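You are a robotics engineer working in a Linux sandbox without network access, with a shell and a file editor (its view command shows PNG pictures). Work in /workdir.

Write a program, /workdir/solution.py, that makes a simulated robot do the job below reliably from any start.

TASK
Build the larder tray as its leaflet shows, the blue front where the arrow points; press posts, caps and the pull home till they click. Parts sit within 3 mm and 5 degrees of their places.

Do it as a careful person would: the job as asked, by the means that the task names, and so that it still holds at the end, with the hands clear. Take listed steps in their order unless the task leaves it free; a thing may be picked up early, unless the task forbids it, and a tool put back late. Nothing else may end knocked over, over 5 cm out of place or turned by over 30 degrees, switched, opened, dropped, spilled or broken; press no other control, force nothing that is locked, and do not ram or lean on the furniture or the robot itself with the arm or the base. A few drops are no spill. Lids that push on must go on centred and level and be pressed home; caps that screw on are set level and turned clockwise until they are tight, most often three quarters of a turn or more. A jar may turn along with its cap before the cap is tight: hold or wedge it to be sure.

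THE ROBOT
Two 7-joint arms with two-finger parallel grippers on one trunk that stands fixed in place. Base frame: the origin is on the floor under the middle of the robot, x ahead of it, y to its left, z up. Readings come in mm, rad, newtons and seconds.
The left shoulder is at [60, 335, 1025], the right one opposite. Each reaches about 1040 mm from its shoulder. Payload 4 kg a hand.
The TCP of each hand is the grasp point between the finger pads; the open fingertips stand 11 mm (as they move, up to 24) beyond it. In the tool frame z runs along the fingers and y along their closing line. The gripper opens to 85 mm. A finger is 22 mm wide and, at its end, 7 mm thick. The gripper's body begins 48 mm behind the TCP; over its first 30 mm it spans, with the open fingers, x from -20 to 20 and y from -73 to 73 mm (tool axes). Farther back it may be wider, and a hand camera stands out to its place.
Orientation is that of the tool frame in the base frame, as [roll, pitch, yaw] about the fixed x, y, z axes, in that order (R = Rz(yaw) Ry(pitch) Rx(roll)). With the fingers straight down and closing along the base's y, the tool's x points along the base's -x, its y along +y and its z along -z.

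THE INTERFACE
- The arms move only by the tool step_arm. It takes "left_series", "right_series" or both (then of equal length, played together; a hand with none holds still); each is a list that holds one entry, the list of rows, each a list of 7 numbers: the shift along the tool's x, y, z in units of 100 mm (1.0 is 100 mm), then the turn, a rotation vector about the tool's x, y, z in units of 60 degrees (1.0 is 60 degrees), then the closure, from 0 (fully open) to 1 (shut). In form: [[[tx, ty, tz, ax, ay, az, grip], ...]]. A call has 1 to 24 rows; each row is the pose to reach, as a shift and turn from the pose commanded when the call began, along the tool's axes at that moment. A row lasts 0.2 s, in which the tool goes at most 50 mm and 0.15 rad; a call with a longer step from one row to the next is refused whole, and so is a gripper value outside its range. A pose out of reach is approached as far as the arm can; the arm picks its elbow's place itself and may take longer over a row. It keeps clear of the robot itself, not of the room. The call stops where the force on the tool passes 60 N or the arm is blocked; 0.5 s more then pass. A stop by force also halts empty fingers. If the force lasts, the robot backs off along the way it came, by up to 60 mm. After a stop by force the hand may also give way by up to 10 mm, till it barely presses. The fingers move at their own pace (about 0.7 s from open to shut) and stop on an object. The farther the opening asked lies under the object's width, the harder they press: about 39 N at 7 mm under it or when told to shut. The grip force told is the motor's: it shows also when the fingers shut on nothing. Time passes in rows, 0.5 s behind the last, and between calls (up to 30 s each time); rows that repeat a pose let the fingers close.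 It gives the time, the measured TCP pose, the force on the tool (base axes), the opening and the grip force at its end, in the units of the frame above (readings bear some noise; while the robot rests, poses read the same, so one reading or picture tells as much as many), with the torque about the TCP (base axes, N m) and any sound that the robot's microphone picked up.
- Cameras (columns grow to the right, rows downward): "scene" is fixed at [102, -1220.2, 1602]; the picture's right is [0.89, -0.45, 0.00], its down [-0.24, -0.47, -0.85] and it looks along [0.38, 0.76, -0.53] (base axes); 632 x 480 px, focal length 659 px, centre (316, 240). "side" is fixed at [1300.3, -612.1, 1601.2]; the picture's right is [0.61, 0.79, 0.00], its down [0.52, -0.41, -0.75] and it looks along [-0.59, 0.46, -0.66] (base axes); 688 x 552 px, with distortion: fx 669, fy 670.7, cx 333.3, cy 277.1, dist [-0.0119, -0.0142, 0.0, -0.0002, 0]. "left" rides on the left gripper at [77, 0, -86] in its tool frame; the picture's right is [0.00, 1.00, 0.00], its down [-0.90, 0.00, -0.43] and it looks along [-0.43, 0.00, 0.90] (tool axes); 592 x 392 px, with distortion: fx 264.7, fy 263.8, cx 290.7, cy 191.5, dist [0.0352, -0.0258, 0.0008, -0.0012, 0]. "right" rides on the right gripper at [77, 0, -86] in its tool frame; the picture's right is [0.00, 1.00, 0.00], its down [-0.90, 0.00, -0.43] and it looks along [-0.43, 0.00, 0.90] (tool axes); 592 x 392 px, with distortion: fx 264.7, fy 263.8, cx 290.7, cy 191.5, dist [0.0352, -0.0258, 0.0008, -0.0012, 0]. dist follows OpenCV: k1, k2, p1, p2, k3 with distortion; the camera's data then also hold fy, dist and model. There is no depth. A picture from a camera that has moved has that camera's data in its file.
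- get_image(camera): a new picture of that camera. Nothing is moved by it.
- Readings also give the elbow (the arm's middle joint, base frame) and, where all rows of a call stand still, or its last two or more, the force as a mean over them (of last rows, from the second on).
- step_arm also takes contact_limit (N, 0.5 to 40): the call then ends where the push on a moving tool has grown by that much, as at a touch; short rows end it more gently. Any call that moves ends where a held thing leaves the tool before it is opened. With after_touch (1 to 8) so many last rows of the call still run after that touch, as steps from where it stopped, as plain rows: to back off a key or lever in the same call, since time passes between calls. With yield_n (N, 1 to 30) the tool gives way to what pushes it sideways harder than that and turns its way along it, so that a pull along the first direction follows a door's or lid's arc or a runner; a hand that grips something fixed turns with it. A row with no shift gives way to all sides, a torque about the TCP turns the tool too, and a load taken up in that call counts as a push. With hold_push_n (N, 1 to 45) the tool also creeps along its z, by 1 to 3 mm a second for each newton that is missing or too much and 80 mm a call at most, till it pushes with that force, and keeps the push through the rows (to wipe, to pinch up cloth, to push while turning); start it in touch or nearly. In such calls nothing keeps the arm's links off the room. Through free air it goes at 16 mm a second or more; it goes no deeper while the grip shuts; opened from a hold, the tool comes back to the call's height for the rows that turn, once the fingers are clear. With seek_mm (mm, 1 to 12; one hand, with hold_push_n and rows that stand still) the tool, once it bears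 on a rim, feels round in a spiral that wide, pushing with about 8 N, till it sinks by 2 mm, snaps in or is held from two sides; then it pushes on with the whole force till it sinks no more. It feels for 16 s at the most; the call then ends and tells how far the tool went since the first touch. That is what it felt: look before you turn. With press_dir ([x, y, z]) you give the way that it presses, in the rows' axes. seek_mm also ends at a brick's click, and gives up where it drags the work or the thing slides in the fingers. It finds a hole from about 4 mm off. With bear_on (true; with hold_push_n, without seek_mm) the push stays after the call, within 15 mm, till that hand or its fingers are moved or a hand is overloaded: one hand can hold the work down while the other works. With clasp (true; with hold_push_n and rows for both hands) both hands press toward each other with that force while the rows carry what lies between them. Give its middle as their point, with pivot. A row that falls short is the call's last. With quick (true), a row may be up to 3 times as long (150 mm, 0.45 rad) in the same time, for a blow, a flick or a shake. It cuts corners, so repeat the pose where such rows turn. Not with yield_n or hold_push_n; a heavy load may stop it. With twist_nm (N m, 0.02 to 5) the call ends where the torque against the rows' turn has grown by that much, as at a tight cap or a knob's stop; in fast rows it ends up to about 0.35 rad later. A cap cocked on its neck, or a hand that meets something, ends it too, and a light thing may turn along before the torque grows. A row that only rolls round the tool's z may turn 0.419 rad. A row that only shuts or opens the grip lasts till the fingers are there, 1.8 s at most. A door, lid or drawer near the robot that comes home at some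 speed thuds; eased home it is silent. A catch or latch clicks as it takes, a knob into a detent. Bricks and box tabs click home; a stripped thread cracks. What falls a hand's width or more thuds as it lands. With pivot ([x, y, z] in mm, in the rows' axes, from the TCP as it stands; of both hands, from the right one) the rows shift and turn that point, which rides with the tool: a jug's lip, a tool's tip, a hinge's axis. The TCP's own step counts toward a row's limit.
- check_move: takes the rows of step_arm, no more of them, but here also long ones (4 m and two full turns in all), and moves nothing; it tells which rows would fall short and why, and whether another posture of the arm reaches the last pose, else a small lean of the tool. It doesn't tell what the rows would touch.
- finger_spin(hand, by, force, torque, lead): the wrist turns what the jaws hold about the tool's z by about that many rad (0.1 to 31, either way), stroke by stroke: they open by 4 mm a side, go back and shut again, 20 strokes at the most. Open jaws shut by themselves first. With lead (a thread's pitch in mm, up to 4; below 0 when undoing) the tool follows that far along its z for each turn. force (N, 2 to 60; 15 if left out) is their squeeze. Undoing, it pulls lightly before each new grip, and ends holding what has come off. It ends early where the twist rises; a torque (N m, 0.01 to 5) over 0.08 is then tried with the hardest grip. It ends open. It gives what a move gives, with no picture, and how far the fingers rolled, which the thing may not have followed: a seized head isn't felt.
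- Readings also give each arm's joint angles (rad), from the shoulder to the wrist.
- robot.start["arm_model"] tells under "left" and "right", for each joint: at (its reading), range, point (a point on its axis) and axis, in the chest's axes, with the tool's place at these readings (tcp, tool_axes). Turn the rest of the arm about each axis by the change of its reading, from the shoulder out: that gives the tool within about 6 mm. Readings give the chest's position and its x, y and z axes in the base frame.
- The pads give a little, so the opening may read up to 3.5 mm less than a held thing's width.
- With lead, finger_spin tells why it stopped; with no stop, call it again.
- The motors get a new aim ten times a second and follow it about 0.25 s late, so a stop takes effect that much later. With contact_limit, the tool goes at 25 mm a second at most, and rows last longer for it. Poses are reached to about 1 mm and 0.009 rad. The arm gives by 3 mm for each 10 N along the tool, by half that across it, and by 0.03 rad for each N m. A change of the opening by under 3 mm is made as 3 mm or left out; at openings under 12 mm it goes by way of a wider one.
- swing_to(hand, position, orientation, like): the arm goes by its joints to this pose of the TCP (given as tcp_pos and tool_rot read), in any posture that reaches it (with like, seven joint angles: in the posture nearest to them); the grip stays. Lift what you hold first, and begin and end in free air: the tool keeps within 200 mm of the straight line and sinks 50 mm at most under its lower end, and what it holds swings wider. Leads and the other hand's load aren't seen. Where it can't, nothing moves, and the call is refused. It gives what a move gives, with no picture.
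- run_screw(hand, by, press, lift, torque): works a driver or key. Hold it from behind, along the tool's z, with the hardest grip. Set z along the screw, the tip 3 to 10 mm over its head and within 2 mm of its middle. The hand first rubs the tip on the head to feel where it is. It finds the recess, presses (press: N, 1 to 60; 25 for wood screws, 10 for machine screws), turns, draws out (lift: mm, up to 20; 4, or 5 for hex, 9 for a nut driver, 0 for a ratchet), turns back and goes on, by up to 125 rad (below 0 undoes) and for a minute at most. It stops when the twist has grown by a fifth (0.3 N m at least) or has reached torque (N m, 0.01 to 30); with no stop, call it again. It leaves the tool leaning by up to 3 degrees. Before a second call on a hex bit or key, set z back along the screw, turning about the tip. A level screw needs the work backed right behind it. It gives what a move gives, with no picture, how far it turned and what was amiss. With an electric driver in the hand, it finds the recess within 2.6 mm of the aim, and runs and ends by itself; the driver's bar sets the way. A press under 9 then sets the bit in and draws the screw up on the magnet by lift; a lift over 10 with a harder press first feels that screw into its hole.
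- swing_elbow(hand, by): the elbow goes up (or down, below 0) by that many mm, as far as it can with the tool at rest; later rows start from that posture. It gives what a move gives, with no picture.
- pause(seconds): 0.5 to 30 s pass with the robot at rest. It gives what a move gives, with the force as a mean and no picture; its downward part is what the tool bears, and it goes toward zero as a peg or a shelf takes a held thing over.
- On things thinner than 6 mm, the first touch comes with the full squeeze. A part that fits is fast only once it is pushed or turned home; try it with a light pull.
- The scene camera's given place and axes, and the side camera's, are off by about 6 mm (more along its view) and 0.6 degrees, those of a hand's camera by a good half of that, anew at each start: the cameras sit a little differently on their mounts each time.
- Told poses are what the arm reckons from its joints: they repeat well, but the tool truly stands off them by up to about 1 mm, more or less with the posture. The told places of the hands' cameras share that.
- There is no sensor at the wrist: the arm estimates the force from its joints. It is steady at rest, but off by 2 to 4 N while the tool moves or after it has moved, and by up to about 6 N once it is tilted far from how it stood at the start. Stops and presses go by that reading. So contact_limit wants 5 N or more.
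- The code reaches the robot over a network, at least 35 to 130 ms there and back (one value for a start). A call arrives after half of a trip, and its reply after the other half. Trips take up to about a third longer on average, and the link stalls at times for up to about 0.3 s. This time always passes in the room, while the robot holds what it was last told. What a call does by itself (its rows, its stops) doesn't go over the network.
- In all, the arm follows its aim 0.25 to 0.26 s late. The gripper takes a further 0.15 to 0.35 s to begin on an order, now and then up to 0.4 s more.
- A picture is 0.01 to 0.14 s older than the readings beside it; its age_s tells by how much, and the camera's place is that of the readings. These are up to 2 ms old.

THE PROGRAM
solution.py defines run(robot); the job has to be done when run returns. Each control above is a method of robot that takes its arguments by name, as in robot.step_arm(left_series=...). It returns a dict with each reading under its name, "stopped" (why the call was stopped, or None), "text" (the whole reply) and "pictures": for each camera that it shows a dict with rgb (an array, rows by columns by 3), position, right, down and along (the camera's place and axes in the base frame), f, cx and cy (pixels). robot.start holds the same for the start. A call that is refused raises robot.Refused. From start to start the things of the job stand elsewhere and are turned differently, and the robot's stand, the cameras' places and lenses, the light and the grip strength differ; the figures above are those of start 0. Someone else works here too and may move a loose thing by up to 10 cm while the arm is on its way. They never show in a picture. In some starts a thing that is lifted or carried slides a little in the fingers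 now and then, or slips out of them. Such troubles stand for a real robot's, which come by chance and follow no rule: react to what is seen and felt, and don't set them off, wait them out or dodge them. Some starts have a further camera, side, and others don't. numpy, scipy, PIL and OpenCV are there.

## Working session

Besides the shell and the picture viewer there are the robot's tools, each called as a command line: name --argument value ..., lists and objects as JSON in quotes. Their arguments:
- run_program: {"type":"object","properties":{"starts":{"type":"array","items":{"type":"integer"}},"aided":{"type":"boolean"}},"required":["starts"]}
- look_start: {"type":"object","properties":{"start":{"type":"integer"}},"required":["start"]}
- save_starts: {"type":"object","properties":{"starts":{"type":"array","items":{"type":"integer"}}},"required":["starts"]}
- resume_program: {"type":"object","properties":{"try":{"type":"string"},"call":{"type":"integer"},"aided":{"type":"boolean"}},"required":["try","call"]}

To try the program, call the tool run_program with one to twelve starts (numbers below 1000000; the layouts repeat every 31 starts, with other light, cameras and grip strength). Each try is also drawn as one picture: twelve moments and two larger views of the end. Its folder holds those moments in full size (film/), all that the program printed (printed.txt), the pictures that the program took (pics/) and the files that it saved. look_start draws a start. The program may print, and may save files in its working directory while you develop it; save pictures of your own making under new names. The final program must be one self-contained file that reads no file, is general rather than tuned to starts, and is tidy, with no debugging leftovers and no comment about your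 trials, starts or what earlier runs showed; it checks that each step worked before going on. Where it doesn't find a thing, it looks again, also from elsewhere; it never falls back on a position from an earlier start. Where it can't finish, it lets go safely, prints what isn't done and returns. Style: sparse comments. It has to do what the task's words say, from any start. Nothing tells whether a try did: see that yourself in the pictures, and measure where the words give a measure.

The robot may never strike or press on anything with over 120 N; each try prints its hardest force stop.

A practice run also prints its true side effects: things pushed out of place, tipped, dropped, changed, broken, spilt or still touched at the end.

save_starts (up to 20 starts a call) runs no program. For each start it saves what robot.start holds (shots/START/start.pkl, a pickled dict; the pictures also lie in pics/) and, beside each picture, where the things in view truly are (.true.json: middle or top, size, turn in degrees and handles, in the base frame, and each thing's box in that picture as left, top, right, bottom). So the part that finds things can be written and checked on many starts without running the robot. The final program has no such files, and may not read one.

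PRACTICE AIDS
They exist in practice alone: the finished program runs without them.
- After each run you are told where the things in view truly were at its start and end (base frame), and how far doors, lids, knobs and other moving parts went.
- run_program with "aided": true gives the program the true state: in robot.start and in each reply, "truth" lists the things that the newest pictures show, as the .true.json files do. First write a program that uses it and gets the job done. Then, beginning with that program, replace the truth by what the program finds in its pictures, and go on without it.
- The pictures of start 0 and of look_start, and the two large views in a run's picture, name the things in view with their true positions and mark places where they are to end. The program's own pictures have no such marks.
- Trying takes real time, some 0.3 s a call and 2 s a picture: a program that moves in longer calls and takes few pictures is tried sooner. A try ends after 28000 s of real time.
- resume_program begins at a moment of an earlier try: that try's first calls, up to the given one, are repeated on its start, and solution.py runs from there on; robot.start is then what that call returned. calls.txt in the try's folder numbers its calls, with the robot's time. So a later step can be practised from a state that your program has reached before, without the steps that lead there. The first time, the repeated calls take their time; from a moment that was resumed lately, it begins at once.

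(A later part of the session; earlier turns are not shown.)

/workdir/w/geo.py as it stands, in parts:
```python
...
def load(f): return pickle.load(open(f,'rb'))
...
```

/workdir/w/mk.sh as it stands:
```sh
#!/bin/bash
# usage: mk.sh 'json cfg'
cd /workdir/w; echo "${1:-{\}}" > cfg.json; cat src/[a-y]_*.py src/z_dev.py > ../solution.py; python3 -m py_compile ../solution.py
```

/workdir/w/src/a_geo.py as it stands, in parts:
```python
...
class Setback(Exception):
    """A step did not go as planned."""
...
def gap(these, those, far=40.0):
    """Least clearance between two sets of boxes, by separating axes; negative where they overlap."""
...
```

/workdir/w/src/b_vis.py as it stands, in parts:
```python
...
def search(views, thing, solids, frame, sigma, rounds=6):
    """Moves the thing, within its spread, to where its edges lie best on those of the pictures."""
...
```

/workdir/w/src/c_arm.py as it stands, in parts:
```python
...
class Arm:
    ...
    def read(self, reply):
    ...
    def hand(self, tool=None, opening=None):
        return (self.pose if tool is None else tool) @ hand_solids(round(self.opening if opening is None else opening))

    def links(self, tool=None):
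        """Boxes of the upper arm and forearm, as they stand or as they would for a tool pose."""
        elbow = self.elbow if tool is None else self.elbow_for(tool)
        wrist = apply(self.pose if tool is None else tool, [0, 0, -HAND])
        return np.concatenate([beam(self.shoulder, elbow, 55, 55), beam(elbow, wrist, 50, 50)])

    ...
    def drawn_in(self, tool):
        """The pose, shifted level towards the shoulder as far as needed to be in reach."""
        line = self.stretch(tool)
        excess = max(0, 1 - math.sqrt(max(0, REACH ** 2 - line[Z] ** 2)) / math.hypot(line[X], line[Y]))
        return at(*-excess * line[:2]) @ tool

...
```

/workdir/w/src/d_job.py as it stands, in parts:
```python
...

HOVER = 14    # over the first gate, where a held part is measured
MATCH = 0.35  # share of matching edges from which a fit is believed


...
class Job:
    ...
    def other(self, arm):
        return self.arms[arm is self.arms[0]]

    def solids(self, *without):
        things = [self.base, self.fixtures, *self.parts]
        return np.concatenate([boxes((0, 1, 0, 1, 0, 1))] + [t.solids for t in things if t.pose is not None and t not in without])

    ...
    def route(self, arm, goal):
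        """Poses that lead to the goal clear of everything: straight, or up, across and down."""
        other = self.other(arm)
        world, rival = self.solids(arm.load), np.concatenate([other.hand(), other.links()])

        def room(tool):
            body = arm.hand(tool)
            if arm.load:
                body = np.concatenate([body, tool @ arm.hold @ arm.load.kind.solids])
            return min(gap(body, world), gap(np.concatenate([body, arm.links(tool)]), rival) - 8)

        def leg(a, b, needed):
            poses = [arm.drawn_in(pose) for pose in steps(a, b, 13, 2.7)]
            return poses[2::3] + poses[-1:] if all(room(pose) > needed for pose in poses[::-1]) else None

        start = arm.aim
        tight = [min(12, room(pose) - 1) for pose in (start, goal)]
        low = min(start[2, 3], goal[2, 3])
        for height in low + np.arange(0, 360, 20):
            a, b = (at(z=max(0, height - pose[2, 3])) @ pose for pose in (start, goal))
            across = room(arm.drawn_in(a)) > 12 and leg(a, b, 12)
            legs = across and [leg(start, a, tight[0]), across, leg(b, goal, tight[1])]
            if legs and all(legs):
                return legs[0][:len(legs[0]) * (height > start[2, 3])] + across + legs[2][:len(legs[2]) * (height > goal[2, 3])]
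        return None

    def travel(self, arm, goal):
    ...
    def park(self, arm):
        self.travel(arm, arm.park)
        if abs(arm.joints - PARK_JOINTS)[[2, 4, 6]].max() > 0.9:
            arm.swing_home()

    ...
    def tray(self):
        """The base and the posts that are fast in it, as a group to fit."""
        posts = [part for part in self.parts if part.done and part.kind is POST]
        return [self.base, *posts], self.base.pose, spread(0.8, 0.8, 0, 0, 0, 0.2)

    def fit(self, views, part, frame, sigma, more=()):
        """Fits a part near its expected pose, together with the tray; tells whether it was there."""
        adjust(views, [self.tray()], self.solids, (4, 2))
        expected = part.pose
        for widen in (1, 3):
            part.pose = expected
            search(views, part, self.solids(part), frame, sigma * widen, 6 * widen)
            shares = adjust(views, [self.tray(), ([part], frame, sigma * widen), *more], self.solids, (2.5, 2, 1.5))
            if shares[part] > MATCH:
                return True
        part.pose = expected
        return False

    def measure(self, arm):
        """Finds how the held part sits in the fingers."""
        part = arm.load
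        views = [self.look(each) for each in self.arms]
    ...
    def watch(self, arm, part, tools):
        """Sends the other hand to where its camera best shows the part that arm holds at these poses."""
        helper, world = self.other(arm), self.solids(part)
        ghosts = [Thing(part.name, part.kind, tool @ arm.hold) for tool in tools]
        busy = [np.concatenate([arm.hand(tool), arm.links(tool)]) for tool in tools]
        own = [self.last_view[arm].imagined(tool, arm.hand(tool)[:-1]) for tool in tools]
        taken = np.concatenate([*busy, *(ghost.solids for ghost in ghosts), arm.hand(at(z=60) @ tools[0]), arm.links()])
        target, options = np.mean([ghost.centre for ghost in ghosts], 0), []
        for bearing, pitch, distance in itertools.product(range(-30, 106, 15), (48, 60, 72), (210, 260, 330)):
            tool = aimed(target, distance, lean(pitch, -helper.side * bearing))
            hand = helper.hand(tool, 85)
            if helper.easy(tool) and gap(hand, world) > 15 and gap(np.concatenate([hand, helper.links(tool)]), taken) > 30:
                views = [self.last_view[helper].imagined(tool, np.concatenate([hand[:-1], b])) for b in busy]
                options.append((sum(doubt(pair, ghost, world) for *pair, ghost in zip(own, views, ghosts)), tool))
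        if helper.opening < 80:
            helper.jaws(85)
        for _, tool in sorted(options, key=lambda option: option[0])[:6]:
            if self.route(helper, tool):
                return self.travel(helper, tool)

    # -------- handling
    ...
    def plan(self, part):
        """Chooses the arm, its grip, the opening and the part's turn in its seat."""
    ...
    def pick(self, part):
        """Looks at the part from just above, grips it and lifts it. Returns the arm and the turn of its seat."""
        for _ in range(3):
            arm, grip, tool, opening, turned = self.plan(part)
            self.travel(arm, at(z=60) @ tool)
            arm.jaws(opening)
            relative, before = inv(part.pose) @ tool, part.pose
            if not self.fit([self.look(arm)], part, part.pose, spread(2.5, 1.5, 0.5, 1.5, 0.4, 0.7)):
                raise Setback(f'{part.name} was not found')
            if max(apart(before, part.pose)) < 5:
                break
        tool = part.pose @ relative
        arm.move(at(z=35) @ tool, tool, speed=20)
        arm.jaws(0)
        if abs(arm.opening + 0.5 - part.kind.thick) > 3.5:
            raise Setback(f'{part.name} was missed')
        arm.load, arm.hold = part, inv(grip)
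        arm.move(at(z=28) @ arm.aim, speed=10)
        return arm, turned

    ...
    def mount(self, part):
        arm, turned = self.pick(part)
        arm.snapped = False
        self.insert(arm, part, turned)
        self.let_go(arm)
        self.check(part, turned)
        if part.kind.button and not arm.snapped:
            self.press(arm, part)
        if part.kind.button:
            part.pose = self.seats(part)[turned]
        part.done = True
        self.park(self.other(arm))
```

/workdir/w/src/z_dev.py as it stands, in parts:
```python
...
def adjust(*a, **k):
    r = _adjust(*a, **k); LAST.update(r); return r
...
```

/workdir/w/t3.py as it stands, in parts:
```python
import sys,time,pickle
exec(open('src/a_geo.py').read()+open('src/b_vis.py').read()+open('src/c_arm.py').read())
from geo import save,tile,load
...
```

View /workdir/w/a.png

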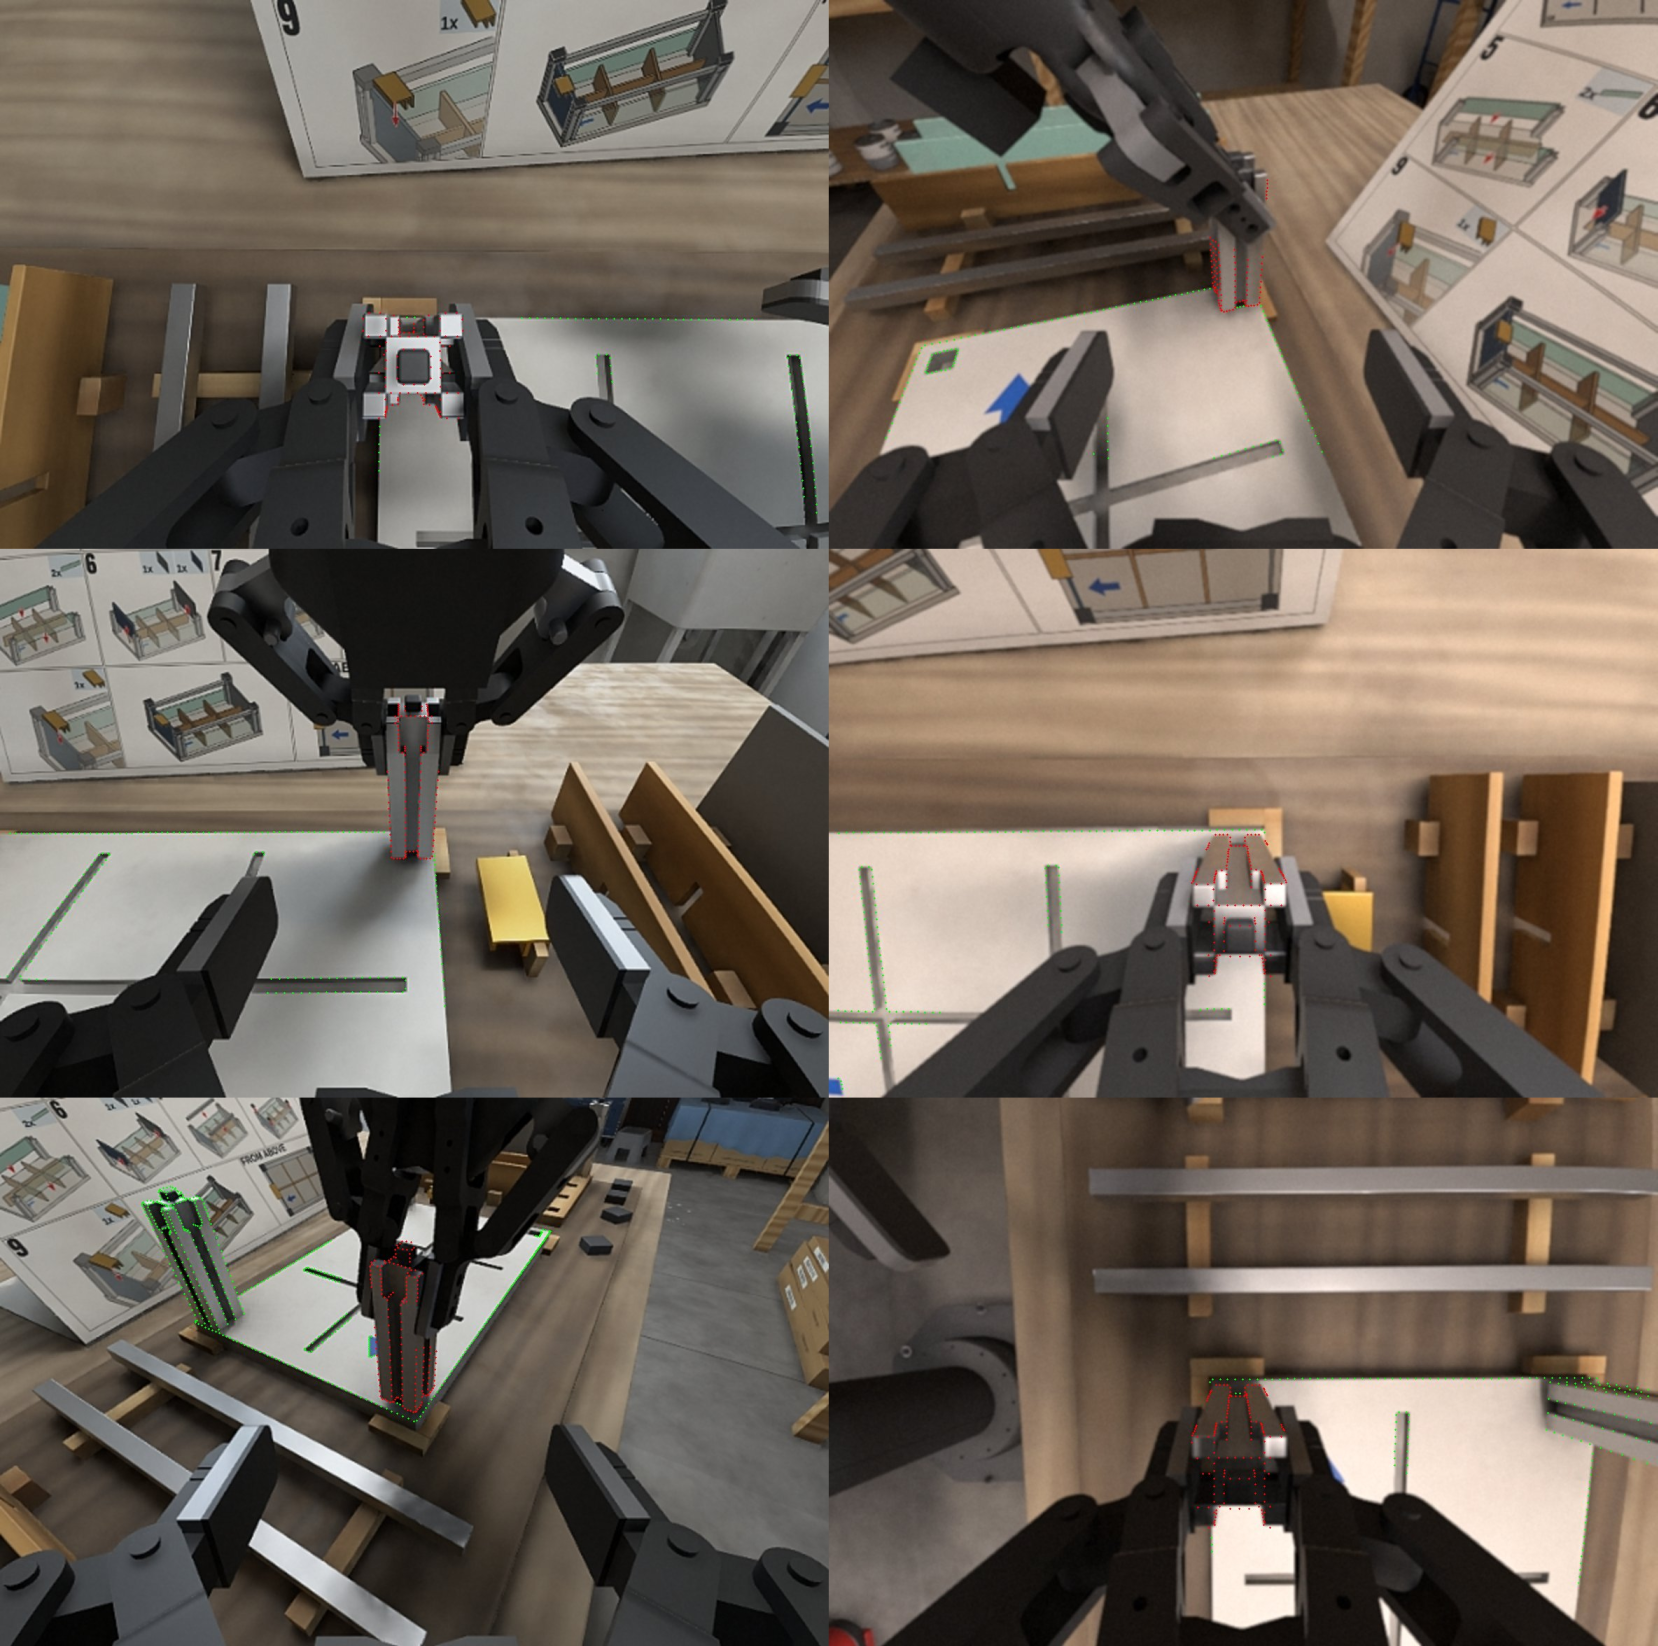

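resume_program --try "runs/010_start0" --call 165 --aided true

```text
start 0: the program ran to its end; ended at 343 s after 61 calls; force stops 0; side effects: none; picture: runs/011_start0/film.png
truly, at the start (base frame, mm): side pane middle [695.0, 390.0, 785.0], turned 0.0 degrees; gallery rail middle [695.0, 235.0, 770.0], turned 0.0 degrees; side pane middle [695.0, 340.0, 785.0], turned 0.0 degrees; gallery rail middle [695.0, 187.0, 770.0], turned 0.0 degrees; front panel middle [763.0, -448.0, 803.0], turned -90.0 degrees; back panel middle [763.0, -396.0, 803.0], turned -90.0 degrees; long divider middle [695.0, 288.0, 781.0], turned 0.0 degrees; cross divider middle [763.0, -344.0, 781.0], turned -90.0 degrees; cross divider middle [763.0, -292.0, 781.0], turned -90.0 degrees; corner post middle [625.0, -271.0, 811.0], turned -90.0 degrees; post cap middle [550.0, -314.0, 758.0], turned -34.0 degrees; corner post middle [625.0, -327.0, 811.0], turned -90.0 degrees; post cap middle [558.0, -206.0, 758.0], turned 123.0 degrees; corner post middle [625.0, -383.0, 811.0], turned -90.0 degrees; post cap middle [560.0, -386.0, 758.0], turned -90.0 degrees; corner post middle [625.0, -439.0, 811.0], turned -90.0 degrees
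truly, at the end (base frame, mm): side pane middle [693.0, 390.0, 785.0], turned 0.0 degrees; gallery rail middle [693.0, 235.0, 770.0], turned 0.0 degrees; side pane middle [693.0, 340.0, 785.0], turned 0.0 degrees; gallery rail middle [693.0, 187.0, 770.0], turned 0.0 degrees; front panel middle [762.0, -448.0, 803.0], turned -90.0 degrees; back panel middle [762.0, -396.0, 803.0], turned -90.0 degrees; long divider middle [717.0, -31.0, 788.0], turned -90.0 degrees; cross divider middle [762.0, -344.0, 781.0], turned -90.0 degrees; cross divider middle [708.0, -80.0, 810.0], turned -90.0 degrees; corner post middle [802.0, 120.0, 814.0], turned 0.0 degrees; post cap middle [549.0, -314.0, 758.0], turned -34.0 degrees; corner post middle [802.0, -180.0, 814.0], turned 180.0 degrees; post cap middle [557.0, -206.0, 758.0], turned 124.0 degrees; corner post middle [622.0, 120.0, 814.0], turned -91.0 degrees; post cap middle [559.0, -386.0, 758.0], turned -90.0 degrees; corner post middle [622.0, -180.0, 814.0], turned -91.0 degrees
== long divider call 165 t=263.2 real=0
  plan long divider: left pitch 20 head -0 tcp [-3.72  0.   50.73] roll 0 strain [-25.66  25.71   3.91] (17.0, 1) (0.1s)
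  fit[168] t=267 long divider q=0.94/0.87 moved[ 0.41 -0.38 -0.22 -0.17 -0.07  0.03]  true[-0.56  0.44  0.3 ] yaw 0.0 tilt 0
  fit[177] t=284 long divider q=0.89/0.89 moved[ 0.59  1.38  0.88  1.02  0.06 -0.18] seat[-0.32  1.13 18.52  0.94  0.18 -0.15] true[-1.09  0.58  0.56] yaw -90.0 tilt 0
  fit[180] t=285 long divider q=0.85/0.90 moved[-0.53  0.46 -0.56  0.2  -0.09  0.08] seat[-0.14  0.34 17.47  0.22 -0.21  0.02] true[-0.68  0.34  0.61] yaw -90.0 tilt 1
  fit[185] t=291 long divider q=0.83/0.85 moved[-0.01 -0.49  0.13 -0.25 -0.15 -0.11] seat[ 0.27  0.58 -1.31  0.03 -0.18 -0.08] true[-0.92 -0.21  0.39] yaw -90.0 tilt 1
  fit[190] t=296 long divider q=0.85/0.95 moved[ 0.73 -0.26 -1.59 -0.53 -0.07 -0.05] seat[ 0.53 -0.17 -1.59 -0.53 -0.07 -0.07] true[-0.33  0.3   0.68] yaw -90.0 tilt 0
== cross divider 1 call 191 t=300.4 real=47
  plan cross divider 1: right pitch 20 head -0 tcp [-33.72   0.    50.73] roll 0 strain [-30.69  30.73   3.29] (17.0, 0) (0.1s)
  fit[194] t=305 cross divider 1 q=0.89/0.94 moved[ 0.42  0.37 -0.35 -0.19 -0.05  0.02]  true[-0.11 -0.26  0.43] yaw -90.0 tilt 0
  fit[202] t=319 cross divider 1 q=0.70/0.71 moved[-0.56 -2.63 -5.5  -2.49  1.18 -1.69] seat[ 4.62  0.69 65.21 -2.23  0.38 -1.37] true[-2.32 -0.67 19.89] yaw -90.0 tilt 26
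  fit[205] t=321 cross divider 1 q=0.53/0.70 moved[ 0.31 -0.13 -2.53 -2.1   2.65 -0.75] seat[ 1.31 -1.62 60.01 -2.41  2.93 -0.93] true[-4.24 -1.18 23.13] yaw -89.0 tilt 26
  fit[208] t=323 cross divider 1 q=0.63/0.69 moved[ 0.31 -1.51 -8.57 -3.49  0.79 -2.2 ] seat[-2.98 -3.06 51.02 -3.75  1.27 -2.08] 
  fit[213] t=329 cross divider 1 q=0.62/0.72 moved[ -6.26  -2.   -11.38  -3.24   6.01  -2.05] seat[-6.57 -2.06 32.96 -2.99  6.04 -2.23] 
  fit[217] t=333 cross divider 1 q=0.49/0.72 moved[-19.16   1.02 -20.45  -1.63  10.23  -0.25] seat[-18.86   0.47  -0.85  -1.69  10.33  -0.25] 
  fit[221] t=338 cross divider 1 q=0.65/0.71 moved[-12.5    0.82 -12.97  -1.09   4.92  -0.05] seat[-13.25   0.48 -14.42  -1.09   5.08  -0.15] 
  fit[226] t=342 cross divider 1 q=0.49/0.94 moved[ 0.45  0.07  4.08  2.01 -1.09 -1.08] seat[ 0.51 -0.02  4.08  2.01 -1.09 -1.05] true[-4.42  0.52 17.02] yaw -90.0 tilt 16
SETBACK cross divider 1 does not sit right call 226
== fail call 226 t=342.5 real=102
```

```bash
cd /workdir/runs/011_start0; cut -c1-220 moves.txt | sed -n 1,34p; python3 -c "
import cv2,numpy as np,glob
ims=[cv2.imread(f) for f in ['v0177_longdivider.jpg','v0202_crossdivider1.jpg']]
im=np.vstack(ims); cv2.imwrite('/workdir/w/a.png',cv2.resize(im,None,fx=0.7,fy=0.7,interpolation=cv2.INTER_AREA))"
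```

```text
166 265.8 step_arm l 9 p [691.1, 287.5, 865.7] f [-1.4, -0.9, 1.3] w 85.2 0.1 q [-0.14  0.75 -0.38  1.48  0.49  0.65 -0.45] e [ 342  376 1334] 
167 267.2 step_arm l 1 p [691.6, 287.7, 865.5] f [-1.6, -1.0, 1.2] w 17.2 0.0 q [-0.14  0.75 -0.38  1.48  0.49  0.65 -0.45] e [ 342  376 1333] 
169 269.3 step_arm l 5 p [691.5, 288.2, 805.7] f [-1.3, -0.3, 0.1] w 17.2 0.1 q [-0.1   0.84 -0.31  1.53  0.53  0.51 -0.5 ] e [ 368  368 1308] 
170 270.5 step_arm l 1 p [691.8, 287.5, 806.0] f [-0.6, -0.7, -0.1] w 6.0 37.2 q [-0.1   0.83 -0.31  1.53  0.53  0.5  -0.5 ] e [ 368  368 1309] 
171 271.8 step_arm l 3 p [691.8, 287.5, 805.9] f [-0.8, -0.6, 0.7] w 6.0 38.0 q [-0.1   0.83 -0.31  1.54  0.53  0.5  -0.5 ] e [ 368  368 1309] 
172 273.2 step_arm l 4 p [691.4, 287.9, 833.4] f [-1.2, -0.8, -1.2] w 6.0 37.6 q [-0.12  0.79 -0.34  1.52  0.51  0.56 -0.47] e [ 355  372 1322] 
173 278.3 step_arm l 21 p [715.2, -26.3, 832.3] f [-0.9, -2.2, -0.2] w 6.0 37.6 q [ 0.2   1.3  -0.87  0.52  0.53  1.31  1.03] e [ 457  257 1142] 
174 281.0 step_arm r 1 p [626.8, -179.5, 938.3] f [-0.3, -0.3, -0.2] w 85.2 0.2 q [ 0.39  0.53  0.12  1.57  0.07  0.71 -0.35] e [ 260 -254 1387] 
175 283.5 step_arm r 8 p [609.3, -1.4, 827.3] f [0.7, -2.1, -2.1] w 85.2 0.1 q [ 1.68  1.58  1.29  1.72 -0.25  0.21 -1.43] e [  25   89 1015] 
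178 285.4 step_arm l 2 p [714.8, -26.5, 831.8] f [-0.9, -0.7, 0.1] w 6.0 37.6 q [ 0.21  1.31 -0.87  0.48  0.52  1.34  1.04] e [ 458  254 1137] 
181 287.3 step_arm l 2 p [714.9, -26.5, 832.6] f [-1.1, -1.0, 0.1] w 6.0 37.5 q [ 0.21  1.31 -0.87  0.48  0.52  1.34  1.04] e [ 458  254 1137] 
182 288.7 step_arm l 4 p [714.8, -26.8, 820.3] f [-1.6, -0.2, 1.1] w 6.0 37.7 q [ 0.21  1.33 -0.87  0.47  0.52  1.34  1.05] e [ 460  251 1129] 
183 290.6 step_arm l 6 p [715.4, -27.1, 812.9] f [1.5, -0.8, -0.2] w 6.0 37.6 q [ 0.2   1.33 -0.86  0.5   0.52  1.3   1.04] e [ 461  255 1130] 
186 292.6 step_arm l 3 p [715.4, -27.1, 812.9] f [1.4, -0.7, -0.1] w 6.0 37.9 q [ 0.2   1.33 -0.86  0.5   0.52  1.3   1.04] e [ 461  255 1130] 
187 293.9 step_arm l 1 p [714.9, -27.5, 812.7] f [-1.5, -0.3, 0.8] w 16.1 0.0 q [ 0.21  1.33 -0.86  0.51  0.53  1.3   1.04] e [ 460  253 1131] 
188 295.5 step_arm l 5 p [714.6, -27.3, 862.8] f [-0.4, -0.4, -0.4] w 16.1 0.0 q [ 0.23  1.28 -0.85  0.43  0.51  1.4   1.04] e [ 453  245 1150] 
191 300.4 step_arm r 14 p [500.1, -420.4, 1044.9] f [0.6, 0.4, -0.4] w 85.2 0.1 q [-0.06  0.07  0.25  1.89 -0.21  0.78  0.42] e [  90 -337 1444] 
192 303.2 step_arm r 10 p [729.4, -291.6, 866.0] f [0.8, -2.0, -0.2] w 85.2 0.0 q [ 0.14  0.78  0.14  1.35 -0.12  0.67  0.01] e [ 355 -293 1322] 
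193 305.0 step_arm r 1 p [729.1, -291.5, 866.4] f [0.0, -2.6, 0.8] w 17.2 0.0 q [ 0.14  0.79  0.13  1.34 -0.12  0.68  0.02] e [ 356 -294 1322] 
195 307.2 step_arm r 5 p [728.9, -291.4, 805.7] f [1.5, -1.2, -1.4] w 17.2 0.0 q [ 0.13  0.87  0.12  1.39 -0.13  0.55  0.02] e [ 380 -294 1295] 
196 308.7 step_arm r 1 p [728.9, -291.4, 806.0] f [1.4, -0.8, -1.4] w 6.0 37.2 q [ 0.13  0.87  0.11  1.39 -0.13  0.55  0.03] e [ 380 -295 1296] 
197 309.9 step_arm r 3 p [728.9, -291.4, 806.0] f [0.5, -0.7, -0.2] w 6.0 37.9 q [ 0.13  0.87  0.11  1.39 -0.13  0.55  0.03] e [ 380 -295 1296] 
198 311.3 step_arm r 4 p [729.3, -291.9, 834.2] f [1.4, -0.8, -1.6] w 6.0 37.2 q [ 0.13  0.83  0.12  1.37 -0.12  0.61  0.03] e [ 369 -296 1309] 
199 316.8 step_arm r 21 p [683.2, -77.1, 884.9] f [0.3, 1.9, 4.6] w 6.0 37.5 q [ 0.56  0.78  0.2   1.3   0.01  0.74 -0.44] e [ 315 -178 1323] 
200 319.3 step_arm l 1 p [714.7, -28.4, 859.5] f [0.6, -1.7, -2.8] w 85.2 0.1 q [ 0.25  1.29 -0.84  0.41  0.51  1.42  1.03] e [ 452  239 1147] 
203 321.4 step_arm r 2 p [678.6, -82.1, 882.2] f [0.7, 0.6, 3.6] w 6.0 38.0 q [ 0.52  0.76  0.16  1.35 -0.01  0.69 -0.39] e [ 314 -191 1330] 
206 323.3 step_arm r 2 p [671.8, -84.4, 880.2] f [1.8, -0.9, 1.1] w 6.0 37.9 q [ 0.5   0.72  0.14  1.46 -0.02  0.56 -0.37] e [ 307 -202 1341] 
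209 325.5 step_arm r 3 p [673.1, -87.7, 891.2] f [0.7, -0.1, -1.2] w 6.0 37.6 q [ 0.4   0.68  0.04  1.5  -0.06  0.5  -0.27] e [ 307 -232 1351] 
210 326.9 step_arm r 4 p [673.9, -86.8, 879.3] f [-0.3, -2.0, -1.2] w 6.0 37.4 q [ 0.4   0.7   0.04  1.51 -0.07  0.47 -0.27] e [ 313 -230 1346] 
211 328.8 step_arm r 6 p [673.9, -87.1, 872.4] f [0.6, -1.3, 2.6] w 6.0 37.1 q [ 0.4   0.71  0.04  1.52 -0.07  0.45 -0.27] e [ 316 -229 1343] 
214 331.3 step_arm r 4 p [673.2, -90.1, 862.1] f [1.4, -0.8, -1.5] w 6.0 37.5 q [ 0.32  0.7  -0.05  1.67 -0.07  0.2  -0.2 ] e [ 319 -250 1346] 
215 333.1 step_arm r 6 p [673.2, -90.8, 854.9] f [1.1, -1.2, -1.5] w 6.0 38.2 q [ 0.32  0.71 -0.05  1.67 -0.07  0.19 -0.19] e [ 323 -249 1343] 
218 335.8 step_arm r 4 p [675.8, -94.4, 855.6] f [0.0, -1.9, 1.7] w 6.0 37.4 q [ 0.33  0.71 -0.04  1.84 -0.06 -0.16 -0.18] e [ 321 -246 1344] 
219 337.6 step_arm r 6 p [675.8, -94.3, 848.9] f [0.4, -1.9, 0.0] w 6.0 37.7 q [ 0.33  0.72 -0.04  1.84 -0.06 -0.17 -0.18] e [ 325 -245 1340] 
```

View /workdir/w/a.png

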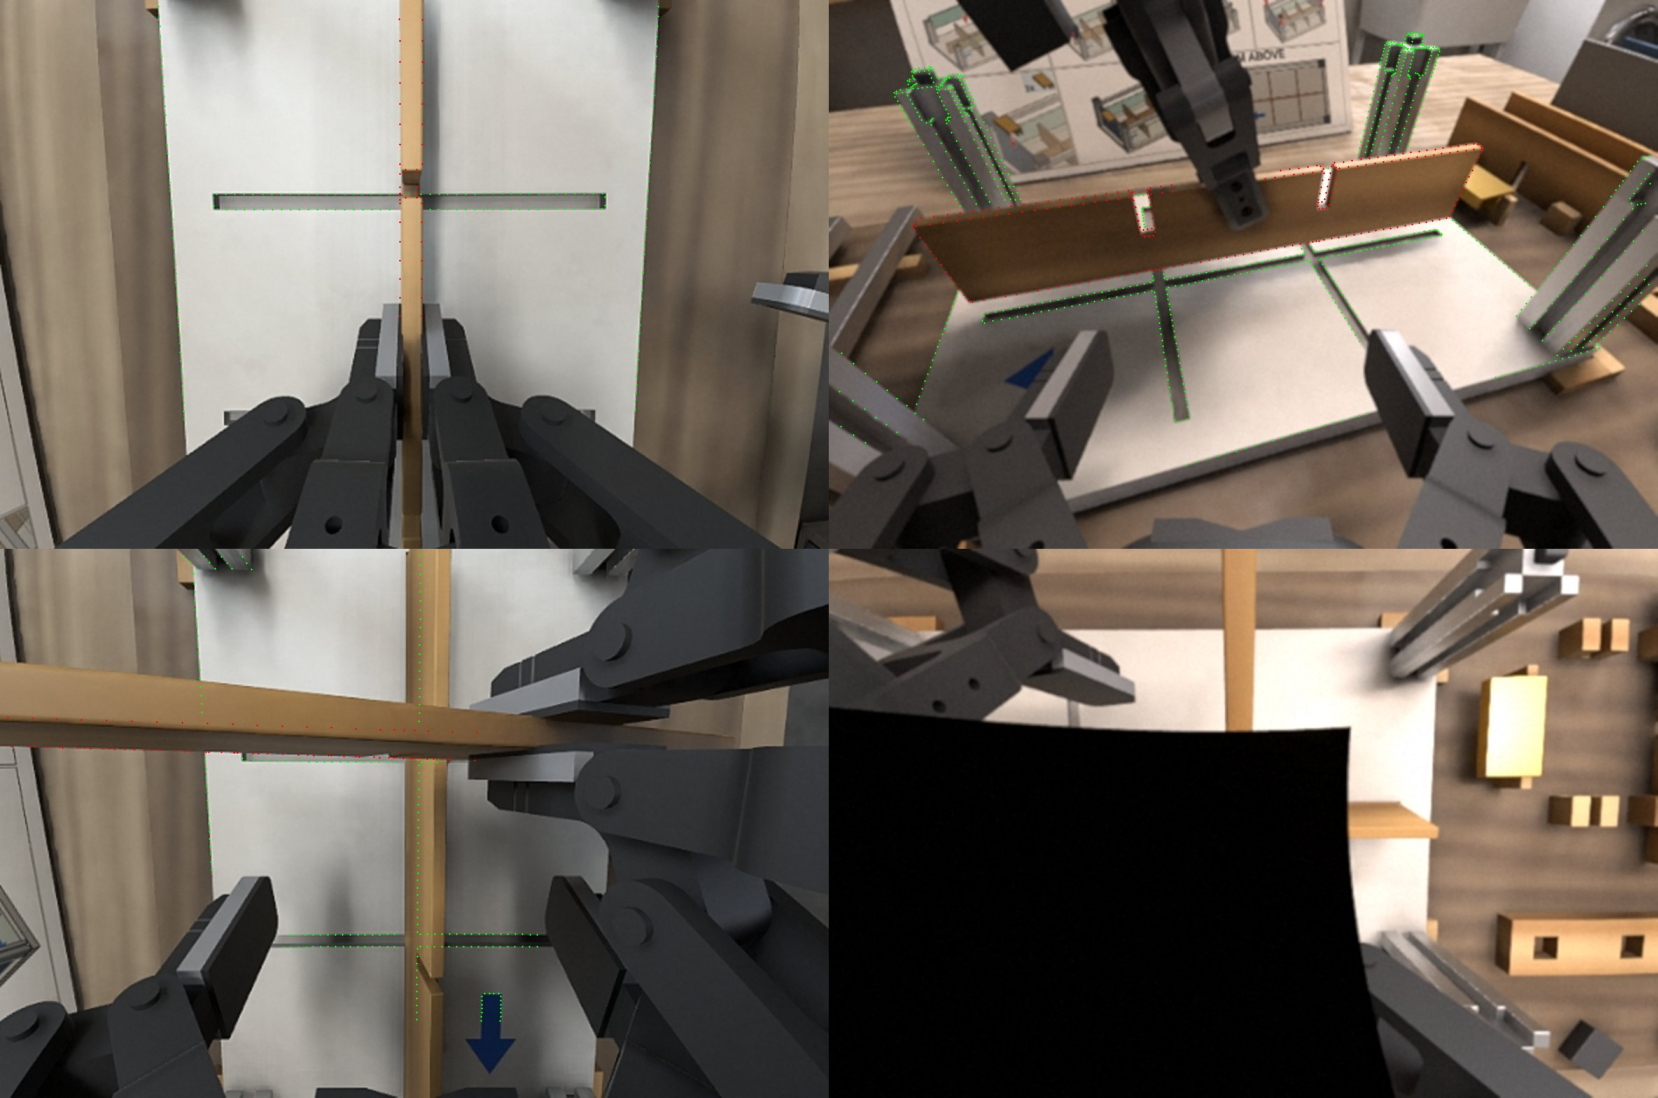

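```bash
cd /workdir/w; python3 - <<'E'
p='src/d_job.py'; s=open(p).read()
s=s.replace("""        def room(tool):
            body = arm.hand(tool)
            if arm.load:
                body = np.concatenate([body, tool @ arm.hold @ arm.load.kind.solids])
            return min(gap(body, world), gap(np.concatenate([body, arm.links(tool)]), rival) - 8)
""","""        def room(tool):
            body = arm.body(tool)
            return min(gap(body, world), gap(np.concatenate([body, arm.links(tool)]), rival) - 12)
""")
s=s.replace("""        tight = [min(12, room(pose) - 1) for pose in (start, goal)]
""","""        tight = min(12, room(start) - 1), np.clip(gap(arm.body(goal), world) - 1, 1, 12)
        if room(arm.drawn_in(goal)) <= tight[1]:
            return None
""")
s=s.replace("""            arm, grip, tool, opening, turned = self.plan(part)
            self.travel""","""            arm, grip, tool, opening, turned = self.plan(part)
            self.park(self.other(arm))
            self.travel""")
s=s.replace("""        part.done = True
        self.park(self.other(arm))
""","""        part.done = True
""")
s=s.replace("""        expected = part.pose
        for widen in (1, 3):
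            part.pose = expected
            search(views, part, self.solids(part), frame, sigma * widen, 6 * widen)
            shares = adjust(views, [self.tray(), ([part], frame, sigma * widen), *more], self.solids, (2.5, 2, 1.5))
            if shares[part] > MATCH:
                return True
        part.pose = expected
        return False
""","""        expected = part.pose
        best = POOR_MATCH, expected
        for widen in (1, 3, 7):
            part.pose = expected
            search(views, part, self.solids(part), frame, sigma * widen, 3 + 3 * widen)
            share = adjust(views, [self.tray(), ([part], frame, sigma * widen), *more], self.solids, (2.5, 2, 1.5))[part]
            if share > best[0] + 0.03:
                best = share, part.pose
            if best[0] > GOOD_MATCH:
                break
        part.pose = best[1]
        return best[0] > POOR_MATCH
""")
s=s.replace("""HOVER = 14    # over the first gate, where a held part is measured
MATCH = 0.35  # share of matching edges from which a fit is believed
""","""HOVER = 14    # over the first gate, where a held part is measured
POOR_MATCH, GOOD_MATCH = 0.45, 0.72    # shares of a part's edges that are found where they should be
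""")
s=s.replace("""        for _, tool in sorted(options, key=lambda option: option[0])[:6]:
            if self.route(helper, tool):
                return self.travel(helper, tool)
""","""        for _, tool in sorted(options, key=lambda option: option[0])[:12]:
            if self.route(helper, tool):
                return self.travel(helper, tool)
        raise Setback(f'{part.name} cannot be watched')
""")
open(p,'w').write(s)
p='src/c_arm.py'; s=open(p).read()
s=s.replace("""    def links(self""","""    def body(self, tool):
        held = [tool @ self.hold @ self.load.kind.solids] if self.load else []
        return np.concatenate([self.hand(tool), *held])

    def links(self""")
open(p,'w').write(s)
E
./mk.sh '{"stop":"cap 1","state":"/workdir/runs/011_start0/s0191.pkl"}'; head -3 ../runs/011_start0/calls.txt; tail -3 ../runs/011_start0/calls.txt
```

```text
1 1.3 s step_arm
2 7.8 s swing_to
3 8.6 s step_arm
224 342.5 s step_arm
225 342.7 s get_image
226 343.0 s get_image
```

resume_program --try "runs/011_start0" --call 191 --aided true

```text
start 0: the program ran to its end; ended at 363 s after 45 calls; force stops 0; side effects: wp cross0 is still touched; picture: runs/012_start0/film.png
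truly, at the start (base frame, mm): side pane middle [695.0, 390.0, 785.0], turned 0.0 degrees; gallery rail middle [695.0, 235.0, 770.0], turned 0.0 degrees; side pane middle [695.0, 340.0, 785.0], turned 0.0 degrees; gallery rail middle [695.0, 187.0, 770.0], turned 0.0 degrees; front panel middle [763.0, -448.0, 803.0], turned -90.0 degrees; back panel middle [763.0, -396.0, 803.0], turned -90.0 degrees; long divider middle [695.0, 288.0, 781.0], turned 0.0 degrees; cross divider middle [763.0, -344.0, 781.0], turned -90.0 degrees; cross divider middle [763.0, -292.0, 781.0], turned -90.0 degrees; corner post middle [625.0, -271.0, 811.0], turned -90.0 degrees; post cap middle [550.0, -314.0, 758.0], turned -34.0 degrees; corner post middle [625.0, -327.0, 811.0], turned -90.0 degrees; post cap middle [558.0, -206.0, 758.0], turned 123.0 degrees; corner post middle [625.0, -383.0, 811.0], turned -90.0 degrees; post cap middle [560.0, -386.0, 758.0], turned -90.0 degrees; corner post middle [625.0, -439.0, 811.0], turned -90.0 degrees
truly, at the end (base frame, mm): side pane middle [693.0, 386.0, 785.0], turned -3.0 degrees; gallery rail middle [684.0, 231.0, 770.0], turned -3.0 degrees; side pane middle [690.0, 336.0, 785.0], turned -3.0 degrees; gallery rail middle [681.0, 183.0, 770.0], turned -3.0 degrees; front panel middle [712.0, -455.0, 803.0], turned -93.0 degrees; back panel middle [715.0, -404.0, 803.0], turned -93.0 degrees; long divider middle [689.0, -35.0, 788.0], turned -93.0 degrees; cross divider middle [735.0, -353.0, 815.0], turned -89.0 degrees; cross divider middle [685.0, -85.0, 788.0], turned -93.0 degrees; corner post middle [787.0, 109.0, 814.0], turned -3.0 degrees; post cap middle [507.0, -309.0, 758.0], turned -37.0 degrees; corner post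 middle [770.0, -190.0, 814.0], turned 176.0 degrees; post cap middle [521.0, -201.0, 758.0], turned 120.0 degrees; corner post middle [607.0, 120.0, 814.0], turned -94.0 degrees; post cap middle [513.0, -381.0, 758.0], turned -93.0 degrees; corner post middle [590.0, -179.0, 814.0], turned -94.0 degrees
== cross divider 1 call 191 t=300.4 real=0
  plan cross divider 1: right pitch 20 head -0 tcp [-33.72   0.    50.73] roll 0 strain [-30.69  30.73   3.29] (17.0, 0) (0.1s)
  fit[195] t=309 cross divider 1 q=0.87/0.95 moved[ 0.23  0.16 -0.29 -0.43 -0.01  0.  ]  true[ 0.06 -0.15  0.38] yaw -90.0 tilt 0
  fit[204] t=323 cross divider 1 q=0.91/0.94 moved[ 0.06 -0.84  0.67 -0.62  0.23 -0.19] seat[ 0.59 -0.21 64.19 -0.71  0.46 -0.27] true[ 0.42 -0.11 -0.1 ] yaw -90.0 tilt 0
  fit[209] t=328 cross divider 1 q=0.92/0.91 moved[-0.26 -0.05 -0.04 -0.04 -0.01 -0.06] seat[-0.18  0.69 44.84 -0.09  0.11  0.22] true[0.53 0.43 0.24] yaw -90.0 tilt 1
  fit[213] t=333 cross divider 1 q=0.86/0.89 moved[-1.56  0.5  -4.69 -0.21  0.14  0.2 ] seat[-0.75  0.11 18.05 -0.19 -0.26  0.28] true[1.27 0.07 1.04] yaw -90.0 tilt 1
  fit[217] t=337 cross divider 1 q=0.89/0.96 moved[ 1.47 -0.54  4.11  0.14 -0.17 -0.16] seat[ 1.07 -0.74  2.73  0.32 -0.21 -0.28] true[0.5  0.11 0.36] yaw -90.0 tilt 1
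  fit[222] t=342 cross divider 1 q=0.90/0.89 moved[ 0.09  0.06  0.15  0.03 -0.03  0.03] seat[-0.17 -0.52 -1.33 -0.14 -0.07  0.09] true[0.5  0.58 0.41] yaw -90.0 tilt 1
  fit[227] t=347 cross divider 1 q=0.91/0.91 moved[-0.3   0.03 -1.31  0.02  0.04 -0.09] seat[-0.23  0.14 -1.31  0.02  0.04 -0.09] true[0.57 0.09 0.39] yaw -90.0 tilt 0
== cross divider 2 call 227 t=347.2 real=73
  plan cross divider 2: right pitch 10 head 1 tcp [-23.85   0.    49.98] roll 8 strain [-50.83  52.08   2.67] (19.4, 0) (0.4s)
  fit[231] t=356 cross divider 2 q=0.94/0.89 moved[ 0.14 -3.34 -0.4  -4.52  0.08 -0.01]  true[0.16 1.57 0.56] yaw -90.0 tilt 0
SETBACK the right arm was stopped (stopped in row 5 (right hand): the arm was blocked; the commanded pose is now the measured one) call 236
== fail call 236 t=363.0 real=93
```

```bash
cd /workdir/runs/012_start0; cut -c1-250 moves.txt | tail -9; python3 -c "
import cv2,numpy as np,glob
ims=[cv2.imread(f) for f in ['v0231_crossdivider2.jpg']]
f=cv2.imread('film.png'); f=f[600:]; ims.append(cv2.resize(f,(1184,int(f.shape[0]*1184/f.shape[1]))))
im=np.vstack(ims); cv2.imwrite('/workdir/w/a.png',im)"
```

```text
225 347.2 step_arm r 5 p [681.2, -80.1, 863.1] f [1.2, -0.1, -0.3] w 16.1 0.1 q [ 0.56  0.8   0.21  1.32 -0.03  0.7  -0.41] e [ 321 -174 1316] 
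228 351.8 step_arm l 13 p [499.8, 420.6, 1044.7] f [-1.8, -1.1, 0.6] w 84.8 0.1 q [-1.03  0.14 -0.83  1.86  0.    0.76  0.23] e [  81  379 1442] 
229 354.2 step_arm r 9 p [738.4, -342.6, 864.9] f [-0.4, -0.4, -0.4] w 16.1 0.0 q [ 0.12  0.91  0.18  1.04  0.    1.02 -0.02] e [ 392 -295 1281] 
230 355.6 step_arm r 1 p [738.3, -342.7, 864.9] f [-0.4, -0.5, -0.3] w 18.8 0.0 q [ 0.12  0.91  0.18  1.04  0.    1.02 -0.02] e [ 392 -295 1281] 
232 357.6 step_arm r 5 p [739.3, -341.5, 805.1] f [0.4, -0.4, -1.6] w 18.8 0.0 q [ 0.19  1.    0.25  1.08  0.02  0.92 -0.07] e [ 409 -268 1251] 
233 358.8 step_arm r 1 p [739.3, -338.6, 805.2] f [0.1, 1.6, -1.4] w 7.6 39.0 q [ 0.17  0.99  0.23  1.08  0.    0.92 -0.05] e [ 409 -274 1253] 
234 360.0 step_arm r 3 p [739.3, -338.6, 805.3] f [-0.2, 2.0, -1.3] w 7.6 38.7 q [ 0.17  0.99  0.23  1.08  0.    0.91 -0.05] e [ 409 -274 1253] 
235 361.4 step_arm r 4 p [738.4, -339.4, 825.3] f [5.5, 0.9, -10.3] w 7.6 38.5 q [ 0.17  0.98  0.23  1.05  0.    0.98 -0.03] e [ 405 -277 1259] 
236 363.0 step_arm r 18 p [720.4, -344.5, 855.0] f [0.1, -0.4, 0.9] w 6.0 37.0 q [ 0.16  0.99  0.23  0.9   0.02  1.23 -0.02] e [ 410 -280 1254] stops so far: 1 | stopped in row 5 (right hand): the arm was blocked; the commanded pose is now the measur
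```

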